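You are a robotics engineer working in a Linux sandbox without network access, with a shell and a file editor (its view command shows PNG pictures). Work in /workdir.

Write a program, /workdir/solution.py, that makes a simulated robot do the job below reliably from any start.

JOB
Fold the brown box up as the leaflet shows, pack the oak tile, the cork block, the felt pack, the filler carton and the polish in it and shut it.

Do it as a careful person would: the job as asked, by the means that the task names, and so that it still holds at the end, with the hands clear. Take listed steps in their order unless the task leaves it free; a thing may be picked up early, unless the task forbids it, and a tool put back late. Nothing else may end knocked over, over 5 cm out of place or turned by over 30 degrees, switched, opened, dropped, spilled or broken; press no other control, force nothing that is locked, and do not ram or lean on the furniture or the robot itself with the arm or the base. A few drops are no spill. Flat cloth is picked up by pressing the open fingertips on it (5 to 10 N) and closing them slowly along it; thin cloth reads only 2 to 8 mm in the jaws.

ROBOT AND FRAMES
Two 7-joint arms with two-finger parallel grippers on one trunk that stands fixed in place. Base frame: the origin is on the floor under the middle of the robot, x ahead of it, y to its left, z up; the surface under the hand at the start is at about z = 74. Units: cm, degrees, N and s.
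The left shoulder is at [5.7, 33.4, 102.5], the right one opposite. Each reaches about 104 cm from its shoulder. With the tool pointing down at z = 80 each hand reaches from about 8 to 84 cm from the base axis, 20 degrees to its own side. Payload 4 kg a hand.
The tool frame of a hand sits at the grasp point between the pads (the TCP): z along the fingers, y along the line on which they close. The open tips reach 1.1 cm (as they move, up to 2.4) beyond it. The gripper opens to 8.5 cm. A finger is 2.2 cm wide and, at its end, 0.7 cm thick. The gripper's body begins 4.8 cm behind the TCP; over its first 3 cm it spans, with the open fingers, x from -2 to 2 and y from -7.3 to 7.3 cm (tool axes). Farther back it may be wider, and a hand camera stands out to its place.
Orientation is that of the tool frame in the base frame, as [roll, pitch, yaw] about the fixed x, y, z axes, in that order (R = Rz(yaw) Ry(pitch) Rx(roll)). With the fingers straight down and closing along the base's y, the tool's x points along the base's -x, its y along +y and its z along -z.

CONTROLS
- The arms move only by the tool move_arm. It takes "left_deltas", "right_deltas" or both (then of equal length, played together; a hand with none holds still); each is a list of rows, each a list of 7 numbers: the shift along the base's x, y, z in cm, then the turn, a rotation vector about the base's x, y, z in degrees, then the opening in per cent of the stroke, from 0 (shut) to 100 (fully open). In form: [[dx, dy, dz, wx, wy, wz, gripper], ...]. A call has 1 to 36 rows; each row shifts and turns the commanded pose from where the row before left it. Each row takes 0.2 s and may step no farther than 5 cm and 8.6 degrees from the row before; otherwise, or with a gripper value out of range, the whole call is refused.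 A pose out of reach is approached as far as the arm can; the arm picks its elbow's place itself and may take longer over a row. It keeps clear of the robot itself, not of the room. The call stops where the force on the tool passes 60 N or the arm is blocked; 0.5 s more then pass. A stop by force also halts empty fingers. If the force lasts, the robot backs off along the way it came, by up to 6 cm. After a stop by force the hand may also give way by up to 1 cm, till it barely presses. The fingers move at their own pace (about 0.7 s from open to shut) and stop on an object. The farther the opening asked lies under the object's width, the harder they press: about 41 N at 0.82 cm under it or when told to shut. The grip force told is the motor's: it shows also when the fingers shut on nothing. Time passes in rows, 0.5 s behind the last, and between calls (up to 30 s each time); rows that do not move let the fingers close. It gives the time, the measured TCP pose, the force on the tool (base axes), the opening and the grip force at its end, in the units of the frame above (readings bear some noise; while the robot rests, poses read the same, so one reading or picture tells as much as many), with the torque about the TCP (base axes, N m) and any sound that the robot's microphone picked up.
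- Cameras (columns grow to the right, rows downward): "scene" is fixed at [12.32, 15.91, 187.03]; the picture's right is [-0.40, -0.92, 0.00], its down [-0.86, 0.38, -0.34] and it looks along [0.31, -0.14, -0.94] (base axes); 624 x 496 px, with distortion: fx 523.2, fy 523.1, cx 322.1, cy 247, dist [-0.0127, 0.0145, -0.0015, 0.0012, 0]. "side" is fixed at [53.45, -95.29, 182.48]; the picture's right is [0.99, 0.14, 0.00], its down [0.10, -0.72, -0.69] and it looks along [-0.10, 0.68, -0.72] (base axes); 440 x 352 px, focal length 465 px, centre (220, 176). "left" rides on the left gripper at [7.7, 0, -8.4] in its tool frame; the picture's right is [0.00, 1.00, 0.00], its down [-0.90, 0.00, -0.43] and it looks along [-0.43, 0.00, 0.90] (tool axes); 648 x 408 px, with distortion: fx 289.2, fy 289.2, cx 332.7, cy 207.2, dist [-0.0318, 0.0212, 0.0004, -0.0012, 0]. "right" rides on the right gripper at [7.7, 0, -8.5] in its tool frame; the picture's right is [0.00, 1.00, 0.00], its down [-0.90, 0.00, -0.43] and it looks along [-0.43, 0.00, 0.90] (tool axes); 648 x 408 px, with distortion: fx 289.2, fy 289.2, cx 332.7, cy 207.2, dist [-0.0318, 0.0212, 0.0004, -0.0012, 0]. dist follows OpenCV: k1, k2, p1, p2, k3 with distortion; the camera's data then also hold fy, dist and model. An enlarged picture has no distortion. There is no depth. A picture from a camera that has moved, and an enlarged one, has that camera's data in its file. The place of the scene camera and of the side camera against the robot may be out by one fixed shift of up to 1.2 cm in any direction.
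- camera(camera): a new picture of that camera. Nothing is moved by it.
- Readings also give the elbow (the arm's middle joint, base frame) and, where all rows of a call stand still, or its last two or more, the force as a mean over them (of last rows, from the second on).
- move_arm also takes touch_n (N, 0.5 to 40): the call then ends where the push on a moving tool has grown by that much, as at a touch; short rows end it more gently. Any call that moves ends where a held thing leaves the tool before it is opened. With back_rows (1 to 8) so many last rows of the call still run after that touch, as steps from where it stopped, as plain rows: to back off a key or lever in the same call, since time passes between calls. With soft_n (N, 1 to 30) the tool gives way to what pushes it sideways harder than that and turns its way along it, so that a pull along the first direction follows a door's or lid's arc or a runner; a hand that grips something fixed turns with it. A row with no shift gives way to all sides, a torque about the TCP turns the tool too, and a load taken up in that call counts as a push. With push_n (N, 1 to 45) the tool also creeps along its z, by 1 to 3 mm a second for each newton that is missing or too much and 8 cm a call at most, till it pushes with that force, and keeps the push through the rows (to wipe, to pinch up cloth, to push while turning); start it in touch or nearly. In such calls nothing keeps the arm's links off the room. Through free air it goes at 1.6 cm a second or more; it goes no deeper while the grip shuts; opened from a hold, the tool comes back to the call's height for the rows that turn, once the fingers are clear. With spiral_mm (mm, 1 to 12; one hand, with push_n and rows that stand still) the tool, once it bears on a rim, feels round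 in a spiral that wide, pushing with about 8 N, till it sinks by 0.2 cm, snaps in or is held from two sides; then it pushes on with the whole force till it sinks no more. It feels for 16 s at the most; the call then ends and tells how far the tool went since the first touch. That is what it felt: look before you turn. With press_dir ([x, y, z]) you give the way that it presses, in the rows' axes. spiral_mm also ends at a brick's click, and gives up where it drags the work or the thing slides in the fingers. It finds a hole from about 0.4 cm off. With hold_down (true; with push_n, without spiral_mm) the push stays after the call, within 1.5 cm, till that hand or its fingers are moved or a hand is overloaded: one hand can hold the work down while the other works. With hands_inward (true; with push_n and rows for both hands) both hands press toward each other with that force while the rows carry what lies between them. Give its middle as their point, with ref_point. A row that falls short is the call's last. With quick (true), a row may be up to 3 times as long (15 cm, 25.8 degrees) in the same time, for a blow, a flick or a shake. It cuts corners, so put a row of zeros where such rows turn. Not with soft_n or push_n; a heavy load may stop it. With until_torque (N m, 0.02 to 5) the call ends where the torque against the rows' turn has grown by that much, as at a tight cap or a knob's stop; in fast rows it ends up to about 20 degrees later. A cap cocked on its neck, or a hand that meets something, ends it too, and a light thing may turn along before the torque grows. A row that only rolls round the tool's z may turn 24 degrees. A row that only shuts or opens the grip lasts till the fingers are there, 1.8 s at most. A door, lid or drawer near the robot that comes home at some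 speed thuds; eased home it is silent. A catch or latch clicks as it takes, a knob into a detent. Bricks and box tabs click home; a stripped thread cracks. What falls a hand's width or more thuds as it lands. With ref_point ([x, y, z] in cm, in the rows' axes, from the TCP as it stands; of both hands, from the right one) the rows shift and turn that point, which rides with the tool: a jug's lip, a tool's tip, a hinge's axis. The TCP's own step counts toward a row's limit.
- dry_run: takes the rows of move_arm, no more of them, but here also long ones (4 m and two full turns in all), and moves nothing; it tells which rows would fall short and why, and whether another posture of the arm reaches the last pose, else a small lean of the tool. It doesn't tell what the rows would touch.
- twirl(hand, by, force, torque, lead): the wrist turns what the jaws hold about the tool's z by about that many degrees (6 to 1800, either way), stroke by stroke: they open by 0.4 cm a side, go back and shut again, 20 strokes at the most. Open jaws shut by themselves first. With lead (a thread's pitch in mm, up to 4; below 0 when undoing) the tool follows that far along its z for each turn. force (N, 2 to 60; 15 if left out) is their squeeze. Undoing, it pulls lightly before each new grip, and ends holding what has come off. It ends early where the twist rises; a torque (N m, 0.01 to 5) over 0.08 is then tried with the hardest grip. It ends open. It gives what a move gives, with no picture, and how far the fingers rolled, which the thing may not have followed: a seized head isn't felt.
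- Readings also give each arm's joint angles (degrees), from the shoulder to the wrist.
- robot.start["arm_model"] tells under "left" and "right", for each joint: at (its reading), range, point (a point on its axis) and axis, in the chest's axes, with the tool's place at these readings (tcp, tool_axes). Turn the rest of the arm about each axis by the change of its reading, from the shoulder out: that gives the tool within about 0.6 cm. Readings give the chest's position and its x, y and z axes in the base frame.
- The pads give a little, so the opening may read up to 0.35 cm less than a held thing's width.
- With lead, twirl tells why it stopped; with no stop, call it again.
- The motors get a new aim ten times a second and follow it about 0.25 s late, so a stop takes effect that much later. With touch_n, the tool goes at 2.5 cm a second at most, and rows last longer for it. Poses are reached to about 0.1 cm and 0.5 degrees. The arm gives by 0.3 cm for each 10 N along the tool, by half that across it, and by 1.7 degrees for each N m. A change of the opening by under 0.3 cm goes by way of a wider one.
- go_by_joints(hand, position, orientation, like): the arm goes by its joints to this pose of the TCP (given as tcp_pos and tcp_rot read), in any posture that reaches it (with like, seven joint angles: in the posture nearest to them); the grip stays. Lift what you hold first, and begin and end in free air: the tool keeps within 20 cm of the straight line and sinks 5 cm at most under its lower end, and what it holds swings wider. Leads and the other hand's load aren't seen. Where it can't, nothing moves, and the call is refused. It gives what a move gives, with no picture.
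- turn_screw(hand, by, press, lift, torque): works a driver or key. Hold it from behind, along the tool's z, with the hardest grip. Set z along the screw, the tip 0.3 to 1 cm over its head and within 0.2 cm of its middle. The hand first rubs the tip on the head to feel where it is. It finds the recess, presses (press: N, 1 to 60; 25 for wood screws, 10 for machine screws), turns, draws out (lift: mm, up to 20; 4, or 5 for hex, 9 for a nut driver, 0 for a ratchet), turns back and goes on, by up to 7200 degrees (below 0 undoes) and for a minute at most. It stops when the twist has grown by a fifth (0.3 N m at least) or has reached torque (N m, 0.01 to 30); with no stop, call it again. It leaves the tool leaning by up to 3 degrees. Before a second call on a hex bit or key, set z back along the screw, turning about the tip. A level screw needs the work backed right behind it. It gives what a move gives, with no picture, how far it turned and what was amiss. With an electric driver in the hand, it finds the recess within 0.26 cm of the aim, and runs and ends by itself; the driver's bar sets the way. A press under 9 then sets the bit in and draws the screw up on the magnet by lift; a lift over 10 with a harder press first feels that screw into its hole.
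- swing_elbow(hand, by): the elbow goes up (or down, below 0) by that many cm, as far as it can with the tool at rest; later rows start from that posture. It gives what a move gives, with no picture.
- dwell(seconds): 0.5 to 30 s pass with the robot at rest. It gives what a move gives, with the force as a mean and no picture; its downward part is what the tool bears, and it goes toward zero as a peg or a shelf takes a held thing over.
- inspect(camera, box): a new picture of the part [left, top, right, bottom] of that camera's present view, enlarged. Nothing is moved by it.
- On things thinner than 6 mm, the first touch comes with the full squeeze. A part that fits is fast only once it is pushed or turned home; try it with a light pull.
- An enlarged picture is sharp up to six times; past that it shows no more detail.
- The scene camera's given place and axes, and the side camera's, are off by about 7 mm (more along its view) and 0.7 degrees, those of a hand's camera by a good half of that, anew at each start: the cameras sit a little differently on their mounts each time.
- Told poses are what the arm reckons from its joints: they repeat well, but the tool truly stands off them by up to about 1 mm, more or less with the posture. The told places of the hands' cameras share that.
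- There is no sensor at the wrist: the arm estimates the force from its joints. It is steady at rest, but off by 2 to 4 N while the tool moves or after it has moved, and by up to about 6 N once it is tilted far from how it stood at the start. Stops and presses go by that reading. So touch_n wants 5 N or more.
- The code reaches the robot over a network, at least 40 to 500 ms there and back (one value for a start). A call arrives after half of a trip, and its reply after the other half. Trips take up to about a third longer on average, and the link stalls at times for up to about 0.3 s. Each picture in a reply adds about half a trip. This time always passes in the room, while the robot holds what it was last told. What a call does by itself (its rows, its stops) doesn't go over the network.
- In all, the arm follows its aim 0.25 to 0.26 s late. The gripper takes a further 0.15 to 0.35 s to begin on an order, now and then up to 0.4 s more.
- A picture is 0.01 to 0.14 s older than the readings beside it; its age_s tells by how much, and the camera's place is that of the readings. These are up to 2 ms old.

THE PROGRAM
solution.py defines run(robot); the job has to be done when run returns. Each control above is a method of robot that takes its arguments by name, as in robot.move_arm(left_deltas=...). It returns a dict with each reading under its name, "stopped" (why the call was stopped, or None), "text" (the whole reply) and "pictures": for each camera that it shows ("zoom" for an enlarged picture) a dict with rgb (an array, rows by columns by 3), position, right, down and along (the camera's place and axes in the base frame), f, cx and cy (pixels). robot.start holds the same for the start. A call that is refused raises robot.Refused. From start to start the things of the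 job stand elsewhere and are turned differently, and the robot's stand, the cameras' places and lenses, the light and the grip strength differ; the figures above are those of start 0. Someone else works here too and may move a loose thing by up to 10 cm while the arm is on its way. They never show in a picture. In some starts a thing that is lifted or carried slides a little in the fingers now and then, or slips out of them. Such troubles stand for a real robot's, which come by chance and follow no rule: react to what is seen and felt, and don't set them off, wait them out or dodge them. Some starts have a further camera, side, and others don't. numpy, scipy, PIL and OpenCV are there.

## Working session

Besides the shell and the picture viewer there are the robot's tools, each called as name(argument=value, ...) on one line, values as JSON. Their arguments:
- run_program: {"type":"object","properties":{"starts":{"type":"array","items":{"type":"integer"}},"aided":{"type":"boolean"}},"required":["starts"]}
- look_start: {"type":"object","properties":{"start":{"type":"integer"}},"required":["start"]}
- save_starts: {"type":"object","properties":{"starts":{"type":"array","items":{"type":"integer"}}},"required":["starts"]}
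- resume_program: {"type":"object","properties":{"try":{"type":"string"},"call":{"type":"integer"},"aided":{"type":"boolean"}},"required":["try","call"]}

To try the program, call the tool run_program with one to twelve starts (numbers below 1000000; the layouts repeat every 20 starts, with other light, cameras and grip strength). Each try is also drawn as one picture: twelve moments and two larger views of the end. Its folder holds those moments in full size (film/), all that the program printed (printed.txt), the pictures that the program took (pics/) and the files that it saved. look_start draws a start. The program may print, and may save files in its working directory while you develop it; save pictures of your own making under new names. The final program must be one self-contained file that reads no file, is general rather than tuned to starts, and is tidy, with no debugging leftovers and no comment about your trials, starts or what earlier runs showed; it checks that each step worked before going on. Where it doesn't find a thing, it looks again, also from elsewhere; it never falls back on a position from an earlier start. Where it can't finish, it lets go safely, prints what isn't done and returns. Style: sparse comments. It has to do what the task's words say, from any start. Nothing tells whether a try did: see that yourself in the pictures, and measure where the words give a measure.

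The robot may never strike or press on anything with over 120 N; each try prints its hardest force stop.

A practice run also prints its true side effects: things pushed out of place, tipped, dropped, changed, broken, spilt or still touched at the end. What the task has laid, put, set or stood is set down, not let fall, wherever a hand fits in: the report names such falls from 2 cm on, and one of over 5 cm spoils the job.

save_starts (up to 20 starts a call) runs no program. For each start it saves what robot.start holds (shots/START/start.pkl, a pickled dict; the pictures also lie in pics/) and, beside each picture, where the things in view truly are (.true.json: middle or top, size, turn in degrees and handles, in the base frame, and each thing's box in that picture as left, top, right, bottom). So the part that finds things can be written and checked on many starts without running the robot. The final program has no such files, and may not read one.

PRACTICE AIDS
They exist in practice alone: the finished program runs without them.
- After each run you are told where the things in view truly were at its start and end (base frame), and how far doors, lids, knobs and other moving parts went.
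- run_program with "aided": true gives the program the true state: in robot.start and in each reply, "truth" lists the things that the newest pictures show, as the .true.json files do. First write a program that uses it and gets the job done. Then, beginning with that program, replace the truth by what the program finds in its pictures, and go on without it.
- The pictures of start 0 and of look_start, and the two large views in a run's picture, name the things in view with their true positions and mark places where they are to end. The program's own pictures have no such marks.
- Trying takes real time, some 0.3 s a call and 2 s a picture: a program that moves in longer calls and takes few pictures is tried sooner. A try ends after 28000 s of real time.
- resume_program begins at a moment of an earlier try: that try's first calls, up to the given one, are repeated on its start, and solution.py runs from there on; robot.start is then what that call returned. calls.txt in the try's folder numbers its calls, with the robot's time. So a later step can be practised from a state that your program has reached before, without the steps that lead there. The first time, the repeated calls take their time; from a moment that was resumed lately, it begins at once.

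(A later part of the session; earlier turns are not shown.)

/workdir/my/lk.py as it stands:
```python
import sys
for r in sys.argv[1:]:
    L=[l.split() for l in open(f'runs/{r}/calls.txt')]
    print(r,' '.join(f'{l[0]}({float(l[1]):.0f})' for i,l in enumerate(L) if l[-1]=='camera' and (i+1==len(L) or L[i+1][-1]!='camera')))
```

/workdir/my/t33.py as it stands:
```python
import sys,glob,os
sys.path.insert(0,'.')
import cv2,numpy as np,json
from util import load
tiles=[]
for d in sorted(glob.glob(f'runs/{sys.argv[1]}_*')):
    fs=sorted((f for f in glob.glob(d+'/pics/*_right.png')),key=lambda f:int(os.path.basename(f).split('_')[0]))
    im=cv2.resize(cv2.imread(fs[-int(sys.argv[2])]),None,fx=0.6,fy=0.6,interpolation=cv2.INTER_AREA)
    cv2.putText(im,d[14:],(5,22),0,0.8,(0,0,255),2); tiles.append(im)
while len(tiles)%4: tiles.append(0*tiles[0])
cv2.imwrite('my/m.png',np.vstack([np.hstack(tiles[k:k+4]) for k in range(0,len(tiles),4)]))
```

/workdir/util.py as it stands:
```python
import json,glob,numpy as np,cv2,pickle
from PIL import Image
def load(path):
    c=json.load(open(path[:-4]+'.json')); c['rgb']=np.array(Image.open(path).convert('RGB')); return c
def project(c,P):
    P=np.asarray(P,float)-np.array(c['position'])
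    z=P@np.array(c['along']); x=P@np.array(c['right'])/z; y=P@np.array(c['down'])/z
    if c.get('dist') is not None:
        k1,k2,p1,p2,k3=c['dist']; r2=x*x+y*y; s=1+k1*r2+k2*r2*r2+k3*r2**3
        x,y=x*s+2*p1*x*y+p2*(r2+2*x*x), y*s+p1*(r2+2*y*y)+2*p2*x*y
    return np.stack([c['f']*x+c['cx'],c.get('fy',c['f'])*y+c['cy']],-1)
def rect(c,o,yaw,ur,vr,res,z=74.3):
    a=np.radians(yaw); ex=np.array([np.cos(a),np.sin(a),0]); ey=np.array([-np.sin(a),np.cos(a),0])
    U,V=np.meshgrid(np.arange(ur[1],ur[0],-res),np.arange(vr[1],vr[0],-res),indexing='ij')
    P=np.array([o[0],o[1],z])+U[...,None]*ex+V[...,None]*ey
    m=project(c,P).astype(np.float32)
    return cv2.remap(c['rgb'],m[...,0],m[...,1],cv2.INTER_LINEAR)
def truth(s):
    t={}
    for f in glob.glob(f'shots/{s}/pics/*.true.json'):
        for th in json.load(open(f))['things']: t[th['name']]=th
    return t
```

run_program(starts=[130,131,132,133,134,135,136,137,138,139])

```text
start 130: the program ran to its end; ended at 768 s after 437 calls; force stops 0; side effects: none; picture: runs/083_start130/film.png
truly, at the start (base frame, cm): brown box middle [62.4, -5.6, 74.1], turned -16.0 degrees; oak tile middle [71.0, 39.7, 74.9], turned 44.0 degrees; brown box inside top [62.5, -5.5, 74.3], turned -16.0 degrees; cork block middle [57.6, 42.8, 74.9], turned -31.0 degrees; felt pack middle [62.8, -36.8, 74.9], turned 60.0 degrees; filler carton middle [73.9, -32.9, 74.8], turned -37.0 degrees; polish middle [53.1, -33.4, 74.9], turned -148.0 degrees; brown box left back ear middle [54.0, 10.4, 74.1], turned to 0.0 degrees (shut 90.0, open 0.0); brown box left lid wing middle [58.6, 22.6, 74.1], turned to 0.0 degrees (shut 90.0, open 0.0); brown box inner wall middle [57.2, -23.5, 74.1], turned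 to 0.0 degrees (shut 90.0, open 0.0); brown box left front ear middle [46.6, -14.8, 74.1], turned to -0.0 degrees (shut 90.0, open 0.0); brown box wall top middle [58.0, -20.9, 74.1], turned to 0.0 degrees (shut 90.0, open 0.0); brown box front wall middle [58.8, -18.2, 74.1], turned to -0.0 degrees (shut 90.0, open 0.0); brown box back wall middle [66.1, 7.0, 74.1], turned to -0.0 degrees (shut 90.0, open 0.0); brown box left side middle [50.3, -2.1, 74.1], turned to 0.0 degrees (shut 90.0, open 0.0); brown box lid middle [69.7, 19.0, 74.1], turned to 0.0 degrees (shut 90.0, open 0.0)
truly, at the end (base frame, cm): brown box wall top middle [59.0, -16.6, 79.1], turned to 88.2 degrees (shut 90.0, open 0.0); brown box inner wall middle [59.1, -16.2, 76.7], turned to 91.0 degrees (shut 90.0, open 0.0); brown box lid flap middle [59.3, -15.8, 76.7], turned to 86.2 degrees (shut 90.0, open 0.0); brown box front wall middle [58.9, -16.9, 76.6], turned to 89.4 degrees (shut 90.0, open 0.0); brown box lid middle [62.3, -6.0, 78.9], turned to 93.5 degrees (shut 90.0, open 0.0); brown box back wall middle [65.2, 3.6, 76.6], turned to 87.5 degrees (shut 90.0, open 0.0); brown box left lid wing middle [52.9, -3.5, 76.9], turned to 90.5 degrees (shut 90.0, open 0.0); brown box right lid wing middle [71.3, -9.1, 76.9], turned to 93.7 degrees (shut 90.0, open 0.0); brown box left side middle [52.4, -3.7, 76.6], turned to 90.2 degrees (shut 90.0, open 0.0); brown box right side middle [71.8, -9.6, 76.6], turned to 90.1 degrees (shut 90.0, open 0.0); leaflet middle [94.4, -6.2, 87.3], turned -96.0 degrees
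truly, parts that move: brown box left back ear turns from 90 (shut) to 0 (open) degrees: 0 at the start, -75.3 to 164.1 on the way, 89.4 at the end; brown box left lid wing turns from 90 (shut) to 0 (open) degrees: 0 at the start, 0 to 153.6 on the way, 90.5 at the end; brown box inner wall turns from 90 (shut) to 0 (open) degrees: 0 at the start, -1.5 to 109.7 on the way, 91 at the end; brown box left front ear turns from 90 (shut) to 0 (open) degrees: -0 at the start, -75.3 to 163.3 on the way, 89.6 at the end; brown box wall top turns from 90 (shut) to 0 (open) degrees: 0 at the start, 0 to 98.4 on the way, 88.2 at the end; brown box front wall turns from 90 (shut) to 0 (open) degrees: -0 at the start, -0 to 90.7 on the way, 89.4 at the end; brown box back wall turns from 90 (shut) to 0 (open) degrees: -0 at the start, -0.2 to 90.6 on the way, 87.5 at the end; brown box left side turns from 90 (shut) to 0 (open) degrees: 0 at the start, 0 to 159.9 on the way, 90.2 at the end
Could not raise the front wall: its edge has not come up
Could not lock the front wall: the tabs have not clicked
The box is folded, packed and shut.

start 131: the program ran to its end; ended at 716 s after 396 calls; force stops 0; side effects: none; picture: runs/083_start131/film.png
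truly, at the start (base frame, cm): brown box middle [47.3, -21.2, 74.1], turned -8.0 degrees; oak tile middle [50.3, 31.3, 74.9], turned -173.0 degrees; brown box inside top [47.3, -21.0, 74.3], turned -8.0 degrees; cork block middle [40.2, 22.6, 74.9], turned 80.0 degrees; felt pack middle [41.7, -47.0, 74.9], turned -8.0 degrees; filler carton middle [48.3, -59.8, 74.8], turned -14.0 degrees; polish middle [32.1, -49.6, 74.9], turned 131.0 degrees; brown box left lid wing middle [39.6, 6.3, 74.1], turned to 0.0 degrees (shut 90.0, open 0.0); brown box left back ear middle [36.7, -6.4, 74.1], turned to 0.0 degrees (shut 90.0, open 0.0); brown box lid middle [51.0, 4.3, 74.1], turned to 0.0 degrees (shut 90.0, open 0.0); brown box inner wall middle [44.5, -39.6, 74.1], turned to 0.0 degrees (shut 90.0, open 0.0); brown box back wall middle [49.2, -8.2, 74.1], turned to -0.0 degrees (shut 90.0, open 0.0); brown box wall top middle [44.9, -36.9, 74.1], turned to 0.0 degrees (shut 90.0, open 0.0); brown box front wall middle [45.3, -34.2, 74.1], turned to -0.0 degrees (shut 90.0, open 0.0); brown box right front ear middle [57.8, -36.1, 74.1], turned to -0.0 degrees (shut 90.0, open 0.0); brown box left side middle [34.8, -19.3, 74.1], turned to 0.0 degrees (shut 90.0, open 0.0)
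truly, at the end (base frame, cm): brown box wall top middle [45.3, -31.3, 79.0], turned to 94.0 degrees (shut 90.0, open 0.0); brown box lid flap middle [45.4, -30.5, 76.8], turned to 86.5 degrees (shut 90.0, open 0.0); brown box inner wall middle [45.3, -30.9, 76.6], turned to 85.1 degrees (shut 90.0, open 0.0); brown box front wall middle [45.2, -31.7, 76.6], turned to 89.5 degrees (shut 90.0, open 0.0); brown box lid middle [47.0, -20.4, 78.9], turned to 93.1 degrees (shut 90.0, open 0.0); brown box back wall middle [48.6, -10.5, 76.6], turned to 87.5 degrees (shut 90.0, open 0.0); brown box left lid wing middle [37.4, -19.2, 77.0], turned to 91.1 degrees (shut 90.0, open 0.0); brown box right lid wing middle [56.4, -22.2, 77.0], turned to 93.3 degrees (shut 90.0, open 0.0); brown box left side middle [36.9, -19.5, 76.6], turned to 91.3 degrees (shut 90.0, open 0.0); brown box right side middle [56.9, -22.7, 76.6], turned to 90.9 degrees (shut 90.0, open 0.0); leaflet middle [80.4, -18.8, 87.3], turned -102.0 degrees
truly, parts that move: brown box left lid wing turns from 90 (shut) to 0 (open) degrees: 0 at the start, 0 to 154.6 on the way, 91.1 at the end; brown box left back ear turns from 90 (shut) to 0 (open) degrees: 0 at the start, -74.7 to 162.3 on the way, 89.5 at the end; brown box lid turns from 90 (shut) to 0 (open) degrees: 0 at the start, -1.6 to 93.1 on the way, 93.1 at the end; brown box inner wall turns from 90 (shut) to 0 (open) degrees: 0 at the start, -1.6 to 109.2 on the way, 85.1 at the end; brown box back wall turns from 90 (shut) to 0 (open) degrees: -0 at the start, -0.2 to 90.6 on the way, 87.5 at the end; brown box wall top turns from 90 (shut) to 0 (open) degrees: 0 at the start, 0 to 98.8 on the way, 94 at the end; brown box front wall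 turns from 90 (shut) to 0 (open) degrees: -0 at the start, -0 to 91.1 on the way, 89.5 at the end; brown box right front ear turns from 90 (shut) to 0 (open) degrees: -0 at the start, -77.7 to 163.1 on the way, 89.6 at the end
Could not pack the polish: it is not squarely and alone between the fingers
The box is folded, packed and shut.

start 132: the program ran to its end; ended at 899 s after 501 calls; force stops 0; side effects: none; picture: runs/083_start132/film.png
truly, at the start (base frame, cm): brown box middle [58.3, -2.5, 74.1], turned 11.0 degrees; oak tile middle [51.6, 47.2, 74.9], turned -148.0 degrees; brown box inside top [58.2, -2.4, 74.3], turned 11.0 degrees; cork block middle [73.5, 51.9, 74.9], turned -67.0 degrees; felt pack middle [65.2, -31.8, 74.9], turned 161.0 degrees; filler carton middle [54.5, -37.1, 74.8], turned -63.0 degrees; polish middle [44.8, -30.9, 74.9], turned -5.0 degrees; brown box lid middle [53.5, 22.7, 74.1], turned to 0.0 degrees (shut 90.0, open 0.0); brown box left lid wing middle [42.0, 20.9, 74.1], turned to 0.0 degrees (shut 90.0, open 0.0); brown box back wall middle [55.8, 10.4, 74.1], turned to -0.0 degrees (shut 90.0, open 0.0); brown box left front ear middle [48.3, -17.9, 74.1], turned to -0.0 degrees (shut 90.0, open 0.0); brown box left back ear middle [43.5, 8.0, 74.1], turned to 0.0 degrees (shut 90.0, open 0.0); brown box lid flap middle [51.3, 34.7, 74.1], turned to 0.0 degrees (shut 90.0, open 0.0); brown box right lid wing middle [64.9, 25.2, 74.1], turned to 0.0 degrees (shut 90.0, open 0.0); brown box inner wall middle [61.7, -20.9, 74.1], turned to 0.0 degrees (shut 90.0, open 0.0); brown box wall top middle [61.2, -18.2, 74.1], turned to -0.0 degrees (shut 90.0, open 0.0)
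truly, at the end (base frame, cm): brown box wall top middle [59.6, -14.1, 79.0], turned to 91.8 degrees (shut 90.0, open 0.0); brown box lid flap middle [59.5, -13.3, 76.8], turned to 86.5 degrees (shut 90.0, open 0.0); brown box inner wall middle [59.6, -13.8, 76.6], turned to 87.4 degrees (shut 90.0, open 0.0); brown box front wall middle [59.7, -14.5, 76.6], turned to 89.4 degrees (shut 90.0, open 0.0); brown box lid middle [57.8, -3.2, 78.9], turned to 93.1 degrees (shut 90.0, open 0.0); brown box back wall middle [56.2, 6.7, 76.6], turned to 87.5 degrees (shut 90.0, open 0.0); brown box left lid wing middle [48.4, -5.1, 77.0], turned to 92.4 degrees (shut 90.0, open 0.0); brown box right lid wing middle [67.4, -2.0, 77.0], turned to 92.6 degrees (shut 90.0, open 0.0); brown box left side middle [48.0, -5.6, 76.6], turned to 91.5 degrees (shut 90.0, open 0.0); brown box right side middle [67.9, -2.3, 76.6], turned to 91.2 degrees (shut 90.0, open 0.0); leaflet middle [89.4, -1.2, 87.3], turned -96.0 degrees
truly, parts that move: brown box lid turns from 90 (shut) to 0 (open) degrees: 0 at the start, -1.6 to 93.1 on the way, 93.1 at the end; brown box left lid wing turns from 90 (shut) to 0 (open) degrees: 0 at the start, 0 to 157 on the way, 92.4 at the end; brown box back wall turns from 90 (shut) to 0 (open) degrees: -0 at the start, -0.2 to 90.6 on the way, 87.5 at the end; brown box left front ear turns from 90 (shut) to 0 (open) degrees: -0 at the start, -73.9 to 165.7 on the way, 89.6 at the end; brown box left back ear turns from 90 (shut) to 0 (open) degrees: 0 at the start, -73.9 to 164.1 on the way, 92.6 at the end; brown box lid flap turns from 90 (shut) to 0 (open) degrees: 0 at the start, 0 to 107.2 on the way, 86.5 at the end; brown box right lid wing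 turns from 90 (shut) to 0 (open) degrees: 0 at the start, 0 to 157.4 on the way, 92.6 at the end; brown box inner wall turns from 90 (shut) to 0 (open) degrees: 0 at the start, -0.9 to 125.7 on the way, 87.4 at the end
Could not lock the front wall: the front wall is bent by only 52 degrees
Could not lock the front wall: the front wall is bent by only 52 degrees
Could not lock the front wall: the tabs have not clicked
The box is folded, packed and shut.

start 133: the program ran to its end; ended at 829 s after 407 calls; force stops 0; side effects: none; picture: runs/083_start133/film.png
truly, at the start (base frame, cm): brown box middle [56.8, -22.0, 74.1], turned -23.0 degrees; oak tile middle [78.6, 31.0, 74.9], turned -145.0 degrees; brown box inside top [56.9, -21.8, 74.3], turned -23.0 degrees; cork block middle [50.7, 23.3, 74.9], turned -89.0 degrees; felt pack middle [53.1, -52.0, 74.9], turned 128.0 degrees; filler carton middle [77.1, -52.7, 74.8], turned -96.0 degrees; polish middle [42.9, -43.3, 74.9], turned -112.0 degrees; brown box inner wall middle [49.6, -39.2, 74.1], turned to 0.0 degrees (shut 90.0, open 0.0); brown box wall top middle [50.7, -36.6, 74.1], turned to 0.0 degrees (shut 90.0, open 0.0); brown box front wall middle [51.7, -34.1, 74.1], turned to -0.0 degrees (shut 90.0, open 0.0); brown box right front ear middle [63.3, -39.0, 74.1], turned to -0.0 degrees (shut 90.0, open 0.0); brown box left front ear middle [40.1, -29.3, 74.1], turned to -0.0 degrees (shut 90.0, open 0.0); brown box left lid wing middle [56.1, 6.6, 74.1], turned to 0.0 degrees (shut 90.0, open 0.0); brown box left back ear middle [50.2, -5.0, 74.1], turned to 0.0 degrees (shut 90.0, open 0.0); brown box right side middle [68.4, -26.8, 74.1], turned to 0.0 degrees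 (shut 90.0, open 0.0); brown box left side middle [45.2, -17.1, 74.1], turned to 0.0 degrees (shut 90.0, open 0.0)
truly, at the end (base frame, cm): brown box middle [55.9, -22.4, 74.1], turned -24.0 degrees; brown box inside top [56.0, -22.2, 74.3], turned -24.0 degrees; brown box wall top middle [51.6, -31.8, 79.0], turned to 92.1 degrees (shut 90.0, open 0.0); brown box inner wall middle [51.8, -31.5, 76.6], turned to 87.0 degrees (shut 90.0, open 0.0); brown box front wall middle [51.5, -32.1, 76.6], turned to 89.4 degrees (shut 90.0, open 0.0); brown box lid flap middle [52.0, -31.0, 76.5], turned to 85.8 degrees (shut 90.0, open 0.0); brown box lid middle [56.2, -21.7, 78.8], turned to 93.9 degrees (shut 90.0, open 0.0); brown box back wall middle [60.4, -12.6, 76.6], turned to 87.5 degrees (shut 90.0, open 0.0); brown box right lid wing middle [64.8, -26.0, 76.8], turned to 94.5 degrees (shut 90.0, open 0.0); brown box left lid wing middle [47.3, -18.0, 76.8], turned to 91.4 degrees (shut 90.0, open 0.0); brown box left side middle [46.7, -18.2, 76.6], turned to 90.1 degrees (shut 90.0, open 0.0); brown box right side middle [65.2, -26.6, 76.6], turned to 90.3 degrees (shut 90.0, open 0.0); leaflet middle [89.8, -20.0, 87.3], turned -99.0 degrees
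truly, parts that move: brown box inner wall turns from 90 (shut) to 0 (open) degrees: 0 at the start, -1.1 to 109.7 on the way, 87 at the end; brown box wall top turns from 90 (shut) to 0 (open) degrees: 0 at the start, 0 to 98.3 on the way, 92.1 at the end; brown box front wall turns from 90 (shut) to 0 (open) degrees: -0 at the start, -0 to 90.7 on the way, 89.4 at the end; brown box right front ear turns from 90 (shut) to 0 (open) degrees: -0 at the start, -76.2 to 162.8 on the way, 89.6 at the end; brown box left front ear turns from 90 (shut) to 0 (open) degrees: -0 at the start, -74.3 to 160.3 on the way, 89.6 at the end; brown box left lid wing turns from 90 (shut) to 0 (open) degrees: 0 at the start, 0 to 155.1 on the way, 91.4 at the end; brown box left back ear turns from 90 (shut) to 0 (open) degrees: 0 at the start, -74.2 to 165 on the way, 89.4 at the end; brown box right side turns from 90 (shut) to 0 (open) degrees: 0 at the start, 0 to 160.2 on the way, 90.3 at the end
The box is folded, packed and shut.

start 134: the program ran to its end; ended at 837 s after 403 calls; force stops 0; side effects: none; picture: runs/083_start134/film.png
truly, at the start (base frame, cm): brown box middle [48.5, -9.9, 74.1], turned 16.0 degrees; oak tile middle [58.6, 31.9, 74.9], turned -96.0 degrees; brown box inside top [48.5, -9.7, 74.3], turned 16.0 degrees; cork block middle [68.1, 46.8, 74.9], turned -129.0 degrees; felt pack middle [37.5, -38.5, 74.9], turned 123.0 degrees; filler carton middle [51.2, -45.3, 74.8], turned 49.0 degrees; polish middle [31.9, -28.2, 74.9], turned -105.0 degrees; brown box right lid wing middle [52.4, 18.4, 74.1], turned to 0.0 degrees (shut 90.0, open 0.0); brown box inner wall middle [53.8, -27.8, 74.1], turned to 0.0 degrees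 (shut 90.0, open 0.0); brown box wall top middle [53.0, -25.1, 74.1], turned to -0.0 degrees (shut 90.0, open 0.0); brown box lid middle [41.3, 14.8, 74.1], turned to 0.0 degrees (shut 90.0, open 0.0); brown box right back ear middle [56.9, 6.2, 74.1], turned to 0.0 degrees (shut 90.0, open 0.0); brown box front wall middle [52.2, -22.5, 74.1], turned to -0.0 degrees (shut 90.0, open 0.0); brown box back wall middle [44.8, 2.7, 74.1], turned to -0.0 degrees (shut 90.0, open 0.0); brown box left front ear middle [40.2, -26.1, 74.1], turned to -0.0 degrees (shut 90.0, open 0.0); brown box lid flap middle [37.9, 26.5, 74.1], turned to 0.0 degrees (shut 90.0, open 0.0)
truly, at the end (base frame, cm): brown box wall top middle [51.2, -19.9, 79.0], turned to 94.1 degrees (shut 90.0, open 0.0); brown box lid flap middle [51.0, -19.2, 76.9], turned to 86.7 degrees (shut 90.0, open 0.0); brown box front wall middle [51.3, -20.3, 76.6], turned to 89.4 degrees (shut 90.0, open 0.0); brown box inner wall middle [51.1, -19.6, 76.6], turned to 85.1 degrees (shut 90.0, open 0.0); brown box lid middle [48.1, -9.3, 79.0], turned to 93.0 degrees (shut 90.0, open 0.0); brown box back wall middle [45.3, 0.3, 76.6], turned to 87.5 degrees (shut 90.0, open 0.0); brown box right lid wing middle [57.4, -7.0, 77.0], turned to 93.9 degrees (shut 90.0, open 0.0); brown box left lid wing middle [39.0, -12.3, 77.0], turned to 93.4 degrees (shut 90.0, open 0.0); brown box left side middle [38.6, -12.8, 76.6], turned to 90.5 degrees (shut 90.0, open 0.0); brown box right side middle [58.1, -7.2, 76.6], turned to 90.4 degrees (shut 90.0, open 0.0); leaflet middle [80.1, -8.5, 87.3], turned -100.0 degrees
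truly, parts that move: brown box right lid wing turns from 90 (shut) to 0 (open) degrees: 0 at the start, 0 to 159.4 on the way, 93.9 at the end; brown box inner wall turns from 90 (shut) to 0 (open) degrees: 0 at the start, -0.6 to 110 on the way, 85.1 at the end; brown box wall top turns from 90 (shut) to 0 (open) degrees: -0 at the start, -0 to 98.4 on the way, 94.1 at the end; brown box lid turns from 90 (shut) to 0 (open) degrees: 0 at the start, -1.6 to 93 on the way, 93 at the end; brown box right back ear turns from 90 (shut) to 0 (open) degrees: 0 at the start, -75.4 to 163 on the way, 92.5 at the end; brown box front wall turns from 90 (shut) to 0 (open) degrees: -0 at the start, -0 to 90.8 on the way, 89.4 at the end; brown box back wall turns from 90 (shut) to 0 (open) degrees: -0 at the start, -0.2 to 90.6 on the way, 87.5 at the end; brown box left front ear turns from 90 (shut) to 0 (open) degrees: -0 at the start, -74.9 to 164.5 on the way, 89.6 at the end
Could not pack the filler carton: it has slipped from the fingers
The box is folded, packed and shut.

start 135: the program ran to its end; ended at 868 s after 421 calls; force stops 0; side effects: none; picture: runs/083_start135/film.png
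truly, at the start (base frame, cm): brown box middle [60.5, 4.5, 74.1], turned -15.0 degrees; oak tile middle [85.9, 46.9, 74.9], turned 46.0 degrees; brown box inside top [60.5, 4.7, 74.3], turned -15.0 degrees; cork block middle [59.5, 51.7, 74.9], turned -89.0 degrees; felt pack middle [54.6, -23.1, 74.9], turned 157.0 degrees; filler carton middle [77.0, -35.9, 74.8], turned 171.0 degrees; polish middle [52.5, -37.7, 74.9], turned 100.0 degrees; brown box left lid wing middle [56.0, 32.7, 74.1], turned to 0.0 degrees (shut 90.0, open 0.0); brown box left back ear middle [51.7, 20.4, 74.1], turned to 0.0 degrees (shut 90.0, open 0.0); brown box lid middle [67.1, 29.4, 74.1], turned to 0.0 degrees (shut 90.0, open 0.0); brown box back wall middle [63.9, 17.2, 74.1], turned to -0.0 degrees (shut 90.0, open 0.0); brown box lid flap middle [70.2, 41.1, 74.1], turned to 0.0 degrees (shut 90.0, open 0.0); brown box left front ear middle [44.9, -5.0, 74.1], turned to -0.0 degrees (shut 90.0, open 0.0); brown box inner wall middle [55.7, -13.5, 74.1], turned to 0.0 degrees (shut 90.0, open 0.0); brown box left side middle [48.3, 7.8, 74.1], turned to 0.0 degrees (shut 90.0, open 0.0); brown box wall top middle [56.4, -10.9, 74.1], turned to 0.0 degrees (shut 90.0, open 0.0)
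truly, at the end (base frame, cm): brown box wall top middle [56.0, -8.0, 79.1], turned to 88.2 degrees (shut 90.0, open 0.0); brown box lid flap middle [56.2, -7.2, 76.9], turned to 86.7 degrees (shut 90.0, open 0.0); brown box inner wall middle [56.1, -7.7, 76.7], turned to 91.0 degrees (shut 90.0, open 0.0); brown box front wall middle [55.9, -8.4, 76.6], turned to 89.4 degrees (shut 90.0, open 0.0); brown box lid middle [59.0, 2.6, 79.0], turned to 93.0 degrees (shut 90.0, open 0.0); brown box right lid wing middle [68.2, -0.4, 77.0], turned to 92.8 degrees (shut 90.0, open 0.0); brown box right side middle [68.6, -0.9, 76.6], turned to 90.3 degrees (shut 90.0, open 0.0); brown box back wall middle [61.8, 12.3, 76.6], turned to 87.4 degrees (shut 90.0, open 0.0); brown box left lid wing middle [49.6, 5.0, 77.0], turned to 90.2 degrees (shut 90.0, open 0.0); brown box left side middle [49.1, 4.7, 76.6], turned to 90.4 degrees (shut 90.0, open 0.0); leaflet middle [94.0, -6.4, 87.3], turned -101.0 degrees
truly, parts that move: brown box left lid wing turns from 90 (shut) to 0 (open) degrees: 0 at the start, 0 to 153.1 on the way, 90.2 at the end; brown box left back ear turns from 90 (shut) to 0 (open) degrees: 0 at the start, -71.4 to 161.3 on the way, 89.5 at the end; brown box lid turns from 90 (shut) to 0 (open) degrees: 0 at the start, -1.9 to 93 on the way, 93 at the end; brown box back wall turns from 90 (shut) to 0 (open) degrees: -0 at the start, -0.2 to 90.5 on the way, 87.4 at the end; brown box lid flap turns from 90 (shut) to 0 (open) degrees: 0 at the start, 0 to 108.6 on the way, 86.7 at the end; brown box left front ear turns from 90 (shut) to 0 (open) degrees: -0 at the start, -71.4 to 166.4 on the way, 89.6 at the end; brown box inner wall turns from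 90 (shut) to 0 (open) degrees: 0 at the start, -1.6 to 109.6 on the way, 91 at the end; brown box left side turns from 90 (shut) to 0 (open) degrees: 0 at the start, 0 to 158.7 on the way, 90.4 at the end
Could not raise the front wall: its edge has not come up
The box is folded, packed and shut.

start 136: the program ran to its end; ended at 831 s after 441 calls; force stops 0; side effects: none; picture: runs/083_start136/film.png
truly, at the start (base frame, cm): brown box middle [53.4, -2.4, 74.1], turned -5.0 degrees; oak tile middle [73.3, 39.2, 74.9], turned -7.0 degrees; brown box inside top [53.4, -2.3, 74.3], turned -5.0 degrees; cork block middle [47.5, 43.9, 74.9], turned 37.0 degrees; felt pack middle [62.5, -35.9, 74.9], turned 33.0 degrees; filler carton middle [45.6, -31.6, 74.8], turned -125.0 degrees; polish middle [51.7, -44.0, 74.9], turned 120.0 degrees; brown box back wall middle [54.6, 10.6, 74.1], turned to -0.0 degrees (shut 90.0, open 0.0); brown box left back ear middle [42.0, 11.7, 74.1], turned to 0.0 degrees (shut 90.0, open 0.0); brown box lid middle [55.7, 23.2, 74.1], turned to 0.0 degrees (shut 90.0, open 0.0); brown box right back ear middle [67.1, 9.5, 74.1], turned to 0.0 degrees (shut 90.0, open 0.0); brown box left lid wing middle [44.1, 24.6, 74.1], turned to 0.0 degrees (shut 90.0, open 0.0); brown box right lid wing middle [67.3, 22.5, 74.1], turned to 0.0 degrees (shut 90.0, open 0.0); brown box left side middle [40.8, -1.3, 74.1], turned to 0.0 degrees (shut 90.0, open 0.0); brown box right side middle [66.0, -3.6, 74.1], turned to 0.0 degrees (shut 90.0, open 0.0); brown box inner wall middle [51.7, -21.0, 74.1], turned to 0.0 degrees (shut 90.0, open 0.0)
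truly, at the end (base frame, cm): brown box middle [51.2, -2.3, 74.1], turned -4.0 degrees; brown box inside top [51.2, -2.1, 74.3], turned -4.0 degrees; brown box wall top middle [50.5, -12.6, 79.0], turned to 94.1 degrees (shut 90.0, open 0.0); brown box lid flap middle [50.6, -11.8, 76.7], turned to 86.2 degrees (shut 90.0, open 0.0); brown box front wall middle [50.5, -12.9, 76.6], turned to 89.4 degrees (shut 90.0, open 0.0); brown box inner wall middle [50.5, -12.2, 76.6], turned to 85.1 degrees (shut 90.0, open 0.0); brown box lid middle [51.2, -1.6, 78.9], turned to 93.4 degrees (shut 90.0, open 0.0); brown box back wall middle [51.8, 8.5, 76.6], turned to 87.5 degrees (shut 90.0, open 0.0); brown box left lid wing middle [41.6, -1.3, 76.9], turned to 91.8 degrees (shut 90.0, open 0.0); brown box right lid wing middle [60.7, -2.5, 76.9], turned to 93.6 degrees (shut 90.0, open 0.0); brown box left side middle [41.0, -1.6, 76.6], turned to 90.3 degrees (shut 90.0, open 0.0); brown box right side middle [61.3, -2.9, 76.6], turned to 90.3 degrees (shut 90.0, open 0.0); leaflet middle [79.4, -6.2, 87.3], turned -96.0 degrees
truly, parts that move: brown box back wall turns from 90 (shut) to 0 (open) degrees: -0 at the start, -0.2 to 90.6 on the way, 87.5 at the end; brown box left back ear turns from 90 (shut) to 0 (open) degrees: 0 at the start, -76.2 to 163.4 on the way, 89.5 at the end; brown box lid turns from 90 (shut) to 0 (open) degrees: 0 at the start, -1.7 to 93.4 on the way, 93.4 at the end; brown box right back ear turns from 90 (shut) to 0 (open) degrees: 0 at the start, -75.9 to 161.6 on the way, 89.4 at the end; brown box left lid wing turns from 90 (shut) to 0 (open) degrees: 0 at the start, 0 to 155.8 on the way, 91.8 at the end; brown box right lid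 wing turns from 90 (shut) to 0 (open) degrees: 0 at the start, 0 to 159.4 on the way, 93.6 at the end; brown box left side turns from 90 (shut) to 0 (open) degrees: 0 at the start, 0 to 160.2 on the way, 90.3 at the end; brown box right side turns from 90 (shut) to 0 (open) degrees: 0 at the start, 0 to 160.1 on the way, 90.3 at the end
Could not raise the front wall: its edge has not come up
Could not raise the front wall: its edge has not come up
The box is folded, packed and shut.

start 137: the program ran to its end; ended at 845 s after 378 calls; force stops 0; side effects: none; picture: runs/083_start137/film.png
truly, at the start (base frame, cm): brown box middle [51.1, -6.7, 74.1], turned 9.0 degrees; oak tile middle [48.5, 41.3, 74.9], turned 115.0 degrees; brown box inside top [51.1, -6.6, 74.3], turned 9.0 degrees; cork block middle [60.9, 37.2, 74.9], turned -79.0 degrees; felt pack middle [53.4, -41.5, 74.9], turned 166.0 degrees; filler carton middle [40.3, -53.6, 74.8], turned -27.0 degrees; polish middle [34.0, -31.2, 74.9], turned -18.0 degrees; brown box lid middle [46.9, 18.6, 74.1], turned to 0.0 degrees (shut 90.0, open 0.0); brown box inner wall middle [54.2, -25.2, 74.1], turned to 0.0 degrees (shut 90.0, open 0.0); brown box right lid wing middle [58.3, 20.9, 74.1], turned to 0.0 degrees (shut 90.0, open 0.0); brown box back wall middle [49.0, 6.2, 74.1], turned to -0.0 degrees (shut 90.0, open 0.0); brown box wall top middle [53.7, -22.5, 74.1], turned to 0.0 degrees (shut 90.0, open 0.0); brown box right back ear middle [61.4, 8.2, 74.1], turned to 0.0 degrees (shut 90.0, open 0.0); brown box front wall middle [53.3, -19.7, 74.1], turned to -0.0 degrees (shut 90.0, open 0.0); brown box left front ear middle [40.8, -21.9, 74.1], turned to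 -0.0 degrees (shut 90.0, open 0.0); brown box left lid wing middle [35.4, 17.1, 74.1], turned to 0.0 degrees (shut 90.0, open 0.0)
truly, at the end (base frame, cm): brown box wall top middle [52.6, -17.4, 79.0], turned to 90.8 degrees (shut 90.0, open 0.0); brown box lid flap middle [52.5, -16.5, 76.9], turned to 86.8 degrees (shut 90.0, open 0.0); brown box inner wall middle [52.5, -17.0, 76.6], turned to 88.3 degrees (shut 90.0, open 0.0); brown box front wall middle [52.6, -17.7, 76.6], turned to 89.4 degrees (shut 90.0, open 0.0); brown box lid middle [50.8, -6.4, 79.0], turned to 92.8 degrees (shut 90.0, open 0.0); brown box back wall middle [49.1, 3.5, 76.6], turned to 87.5 degrees (shut 90.0, open 0.0); brown box left lid wing middle [41.4, -8.3, 77.1], turned to 92.8 degrees (shut 90.0, open 0.0); brown box right lid wing middle [60.2, -5.2, 77.1], turned to 95.0 degrees (shut 90.0, open 0.0); brown box left side middle [40.9, -8.8, 76.6], turned to 90.4 degrees (shut 90.0, open 0.0); brown box right side middle [60.9, -5.5, 76.6], turned to 90.2 degrees (shut 90.0, open 0.0); leaflet middle [79.4, -16.2, 87.3], turned -96.0 degrees
truly, parts that move: brown box lid turns from 90 (shut) to 0 (open) degrees: 0 at the start, -1.6 to 92.8 on the way, 92.8 at the end; brown box inner wall turns from 90 (shut) to 0 (open) degrees: 0 at the start, -1.1 to 108.9 on the way, 88.3 at the end; brown box right lid wing turns from 90 (shut) to 0 (open) degrees: 0 at the start, 0 to 161.1 on the way, 95 at the end; brown box back wall turns from 90 (shut) to 0 (open) degrees: -0 at the start, -0.2 to 90.6 on the way, 87.5 at the end; brown box wall top turns from 90 (shut) to 0 (open) degrees: 0 at the start, 0 to 98.1 on the way, 90.8 at the end; brown box right back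 ear turns from 90 (shut) to 0 (open) degrees: 0 at the start, -74.1 to 160.4 on the way, 91.1 at the end; brown box front wall turns from 90 (shut) to 0 (open) degrees: -0 at the start, -0 to 90.9 on the way, 89.4 at the end; brown box left front ear turns from 90 (shut) to 0 (open) degrees: -0 at the start, -75.4 to 165.1 on the way, 89.6 at the end
The box is folded, packed and shut.

start 138: the program ran to its end; ended at 987 s after 445 calls; force stops 0; side effects: none; picture: runs/083_start138/film.png
truly, at the start (base frame, cm): brown box middle [50.8, -4.2, 74.1], turned -24.0 degrees; oak tile middle [68.5, 42.3, 74.9], turned 149.0 degrees; brown box inside top [50.8, -4.0, 74.3], turned -24.0 degrees; cork block middle [43.5, 33.9, 74.9], turned -166.0 degrees; felt pack middle [51.0, -31.4, 74.9], turned 17.0 degrees; filler carton middle [58.5, -52.2, 74.8], turned -74.0 degrees; polish middle [41.4, -30.9, 74.9], turned -164.0 degrees; brown box right front ear middle [57.0, -21.3, 74.1], turned to -0.0 degrees (shut 90.0, open 0.0); brown box inner wall middle [43.3, -21.3, 74.1], turned to 0.0 degrees (shut 90.0, open 0.0); brown box wall top middle [44.4, -18.8, 74.1], turned to 0.0 degrees (shut 90.0, open 0.0); brown box front wall middle [45.5, -16.2, 74.1], turned to -0.0 degrees (shut 90.0, open 0.0); brown box right side middle [62.3, -9.2, 74.1], turned to 0.0 degrees (shut 90.0, open 0.0); brown box left back ear middle [44.4, 12.9, 74.1], turned to 0.0 degrees (shut 90.0, open 0.0); brown box left lid wing middle [50.5, 24.4, 74.1], turned to 0.0 degrees (shut 90.0, open 0.0); leaflet middle [84.4, -11.2, 87.3], turned -96.0 degrees; brown box left front ear middle [33.9, -11.3, 74.1], turned to -0.0 degrees (shut 90.0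, open 0.0)
truly, at the end (base frame, cm): brown box wall top middle [43.7, -21.1, 79.0], turned to 94.1 degrees (shut 90.0, open 0.0); brown box lid flap middle [44.0, -20.3, 76.7], turned to 86.2 degrees (shut 90.0, open 0.0); brown box front wall middle [43.5, -21.4, 76.6], turned to 89.4 degrees (shut 90.0, open 0.0); brown box inner wall middle [43.8, -20.7, 76.6], turned to 85.1 degrees (shut 90.0, open 0.0); brown box lid middle [48.0, -10.9, 78.9], turned to 93.5 degrees (shut 90.0, open 0.0); brown box back wall middle [51.9, -1.6, 76.6], turned to 87.5 degrees (shut 90.0, open 0.0); brown box left lid wing middle [39.0, -7.4, 76.9], turned to 91.2 degrees (shut 90.0, open 0.0); brown box right lid wing middle [56.7, -14.9, 76.9], turned to 92.8 degrees (shut 90.0, open 0.0); brown box left side middle [38.4, -7.6, 76.6], turned to 90.5 degrees (shut 90.0, open 0.0); brown box right side middle [57.0, -15.5, 76.6], turned to 90.5 degrees (shut 90.0, open 0.0); leaflet middle [84.4, -11.2, 87.3], turned -96.0 degrees
truly, parts that move: brown box right front ear turns from 90 (shut) to 0 (open) degrees: -0 at the start, -75.6 to 164.7 on the way, 89.6 at the end; brown box inner wall turns from 90 (shut) to 0 (open) degrees: 0 at the start, -0.9 to 110.2 on the way, 85.1 at the end; brown box wall top turns from 90 (shut) to 0 (open) degrees: 0 at the start, 0 to 98.4 on the way, 94.1 at the end; brown box front wall turns from 90 (shut) to 0 (open) degrees: -0 at the start, -0 to 90.8 on the way, 89.4 at the end; brown box right side turns from 90 (shut) to 0 (open) degrees: 0 at the start, 0 to 160 on the way, 90.5 at the end; brown box left back ear turns from 90 (shut) to 0 (open) degrees: 0 at the start, -74.5 to 164.3 on the way, 89.5 at the end; brown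 box left lid wing turns from 90 (shut) to 0 (open) degrees: 0 at the start, 0 to 154.8 on the way, 91.2 at the end; brown box left front ear turns from 90 (shut) to 0 (open) degrees: -0 at the start, -74.5 to 166.3 on the way, 89.6 at the end
Could not pack the oak tile: it has slipped from the fingers
Could not pack the filler carton: it is not squarely and alone between the fingers
The box is folded, packed and shut.

start 139: the program ran to its end; ended at 893 s after 430 calls; force stops 0; side effects: none; picture: runs/083_start139/film.png
truly, at the start (base frame, cm): brown box middle [44.4, -8.1, 74.1], turned -8.0 degrees; oak tile middle [54.0, 41.9, 74.9], turned -46.0 degrees; brown box inside top [44.4, -7.9, 74.3], turned -8.0 degrees; cork block middle [43.0, 44.5, 74.9], turned -150.0 degrees; felt pack middle [53.0, -39.2, 74.9], turned -134.0 degrees; filler carton middle [43.8, -43.1, 74.8], turned 90.0 degrees; polish middle [35.4, -35.6, 74.9], turned -123.0 degrees; brown box lid middle [47.9, 17.4, 74.1], turned to 0.0 degrees (shut 90.0, open 0.0); brown box right lid wing middle [59.5, 16.2, 74.1], turned to 0.0 degrees (shut 90.0, open 0.0); brown box lid flap middle [49.6, 29.5, 74.1], turned to 0.0 degrees (shut 90.0, open 0.0); brown box back wall middle [46.2, 4.9, 74.1], turned to -0.0 degrees (shut 90.0, open 0.0); brown box left lid wing middle [36.4, 19.3, 74.1], turned to 0.0 degrees (shut 90.0, open 0.0); brown box right back ear middle [58.6, 3.2, 74.1], turned to 0.0 degrees (shut 90.0, open 0.0); brown box left back ear middle [33.7, 6.6, 74.1], turned to 0.0 degrees (shut 90.0, open 0.0); brown box inner wall middle [41.8, -26.6, 74.1], turned to 0.0 degrees (shut 90.0, open 0.0); brown box wall top middle [42.2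, -23.8, 74.1], turned to 0.0 degrees (shut 90.0, open 0.0)
truly, at the end (base frame, cm): brown box inside top [44.7, -7.6, 74.3], turned -5.0 degrees; brown box wall top middle [43.8, -18.1, 79.0], turned to 94.0 degrees (shut 90.0, open 0.0); brown box lid flap middle [43.9, -17.3, 76.9], turned to 86.7 degrees (shut 90.0, open 0.0); brown box front wall middle [43.8, -18.4, 76.6], turned to 89.4 degrees (shut 90.0, open 0.0); brown box inner wall middle [43.8, -17.7, 76.6], turned to 85.2 degrees (shut 90.0, open 0.0); brown box lid middle [44.8, -7.1, 79.0], turned to 93.0 degrees (shut 90.0, open 0.0); brown box back wall middle [45.6, 2.9, 76.6], turned to 87.5 degrees (shut 90.0, open 0.0); brown box right lid wing middle [54.3, -8.2, 77.0], turned to 92.8 degrees (shut 90.0, open 0.0); brown box left lid wing middle [35.2, -6.6, 77.0], turned to 92.4 degrees (shut 90.0, open 0.0); brown box right side middle [54.8, -8.7, 76.6], turned to 90.5 degrees (shut 90.0, open 0.0); brown box left side middle [34.6, -6.9, 76.6], turned to 90.1 degrees (shut 90.0, open 0.0); leaflet middle [79.4, -11.2, 87.3], turned -96.0 degrees
truly, parts that move: brown box lid turns from 90 (shut) to 0 (open) degrees: 0 at the start, -1.6 to 93 on the way, 93 at the end; brown box right lid wing turns from 90 (shut) to 0 (open) degrees: 0 at the start, 0 to 157.6 on the way, 92.8 at the end; brown box lid flap turns from 90 (shut) to 0 (open) degrees: 0 at the start, 0 to 109.1 on the way, 86.7 at the end; brown box back wall turns from 90 (shut) to 0 (open) degrees: -0 at the start, -0.2 to 90.6 on the way, 87.5 at the end; brown box left lid wing turns from 90 (shut) to 0 (open) degrees: 0 at the start, 0 to 156.7 on the way, 92.4 at the end; brown box right back ear turns from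 90 (shut) to 0 (open) degrees: 0 at the start, -75.3 to 163 on the way, 89.5 at the end; brown box left back ear turns from 90 (shut) to 0 (open) degrees: 0 at the start, -74.5 to 164.1 on the way, 89.4 at the end; brown box inner wall turns from 90 (shut) to 0 (open) degrees: 0 at the start, -0.4 to 108.7 on the way, 85.2 at the end
Could not fold the near front ear in: the ear has caught on something
Could not pack the oak tile: the fingers have met something on their way down
The box is folded, packed and shut.
```

```bash
cd /workdir && python3 my/t33.py 083 3 && cp my/m.png my/a.png && python3 my/t33.py 083 1 && python3 -c "
import cv2,numpy as np
cv2.imwrite('my/m.png',np.vstack([cv2.imread(f'my/{x}.png') for x in 'am']))"; for s in 131 132 138 139; do python3 my/lk.py 083_start$s; done
```

```text
083_start131 8(19) 14(48) 28(72) 33(81) 48(106) 53(120) 62(139) 68(157) 77(176) 82(183) 91(201) 96(208) 105(227) 110(234) 118(245) 128(263) 133(271) 152(297) 158(307) 170(332) 175(339) 187(365) 193(374) 204(391) 211(401) 223(428) 230(441) 240(457) 249(468) 255(480) 264(493) 273(503) 278(511) 288(527) 297(538) 302(548) 311(561) 320(572) 325(581) 336(595) 342(606) 347(624) 356(643) 365(655) 372(671) 396(716)
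083_start132 6(10) 12(40) 26(65) 32(76) 47(103) 53(124) 62(144) 67(159) 76(179) 81(186) 90(205) 96(216) 105(236) 112(253) 120(265) 130(284) 136(295) 161(333) 167(340) 173(349) 199(390) 205(397) 210(404) 233(443) 239(450) 245(458) 266(486) 272(500) 285(528) 291(538) 303(563) 309(573) 320(591) 330(608) 342(635) 347(645) 359(668) 368(679) 374(691) 385(710) 394(720) 400(734) 410(749) 419(760) 425(770) 435(785) 444(795) 449(804) 459(822) 468(834) 477(853) 501(898)
083_start138 6(11) 11(39) 25(68) 31(78) 45(107) 50(120) 59(142) 65(158) 74(181) 80(194) 89(215) 94(225) 103(247) 109(260) 117(275) 127(297) 132(308) 153(343) 159(355) 171(385) 177(396) 189(427) 195(439) 206(460) 212(472) 224(503) 231(520) 242(539) 248(550) 253(574) 261(591) 267(616) 277(649) 286(663) 291(674) 302(698) 311(712) 318(730) 328(750) 337(764) 342(775) 353(791) 359(804) 365(826) 374(852) 383(865) 388(874) 398(891) 407(905) 420(930) 445(986)
083_start139 6(11) 13(22) 20(59) 35(90) 40(99) 46(108) 60(136) 65(152) 74(173) 79(184) 90(203) 96(216) 105(238) 111(248) 120(269) 125(278) 134(298) 139(306) 147(319) 157(341) 163(354) 182(385) 189(398) 201(426) 206(434) 218(462) 223(471) 234(491) 241(504) 253(534) 258(544) 267(556) 272(564) 279(589) 285(617) 294(647) 303(660) 308(671) 317(688) 326(702) 332(714) 342(731) 351(744) 357(756) 367(773) 376(786) 381(796) 390(810) 399(824) 405(839) 430(892)
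```

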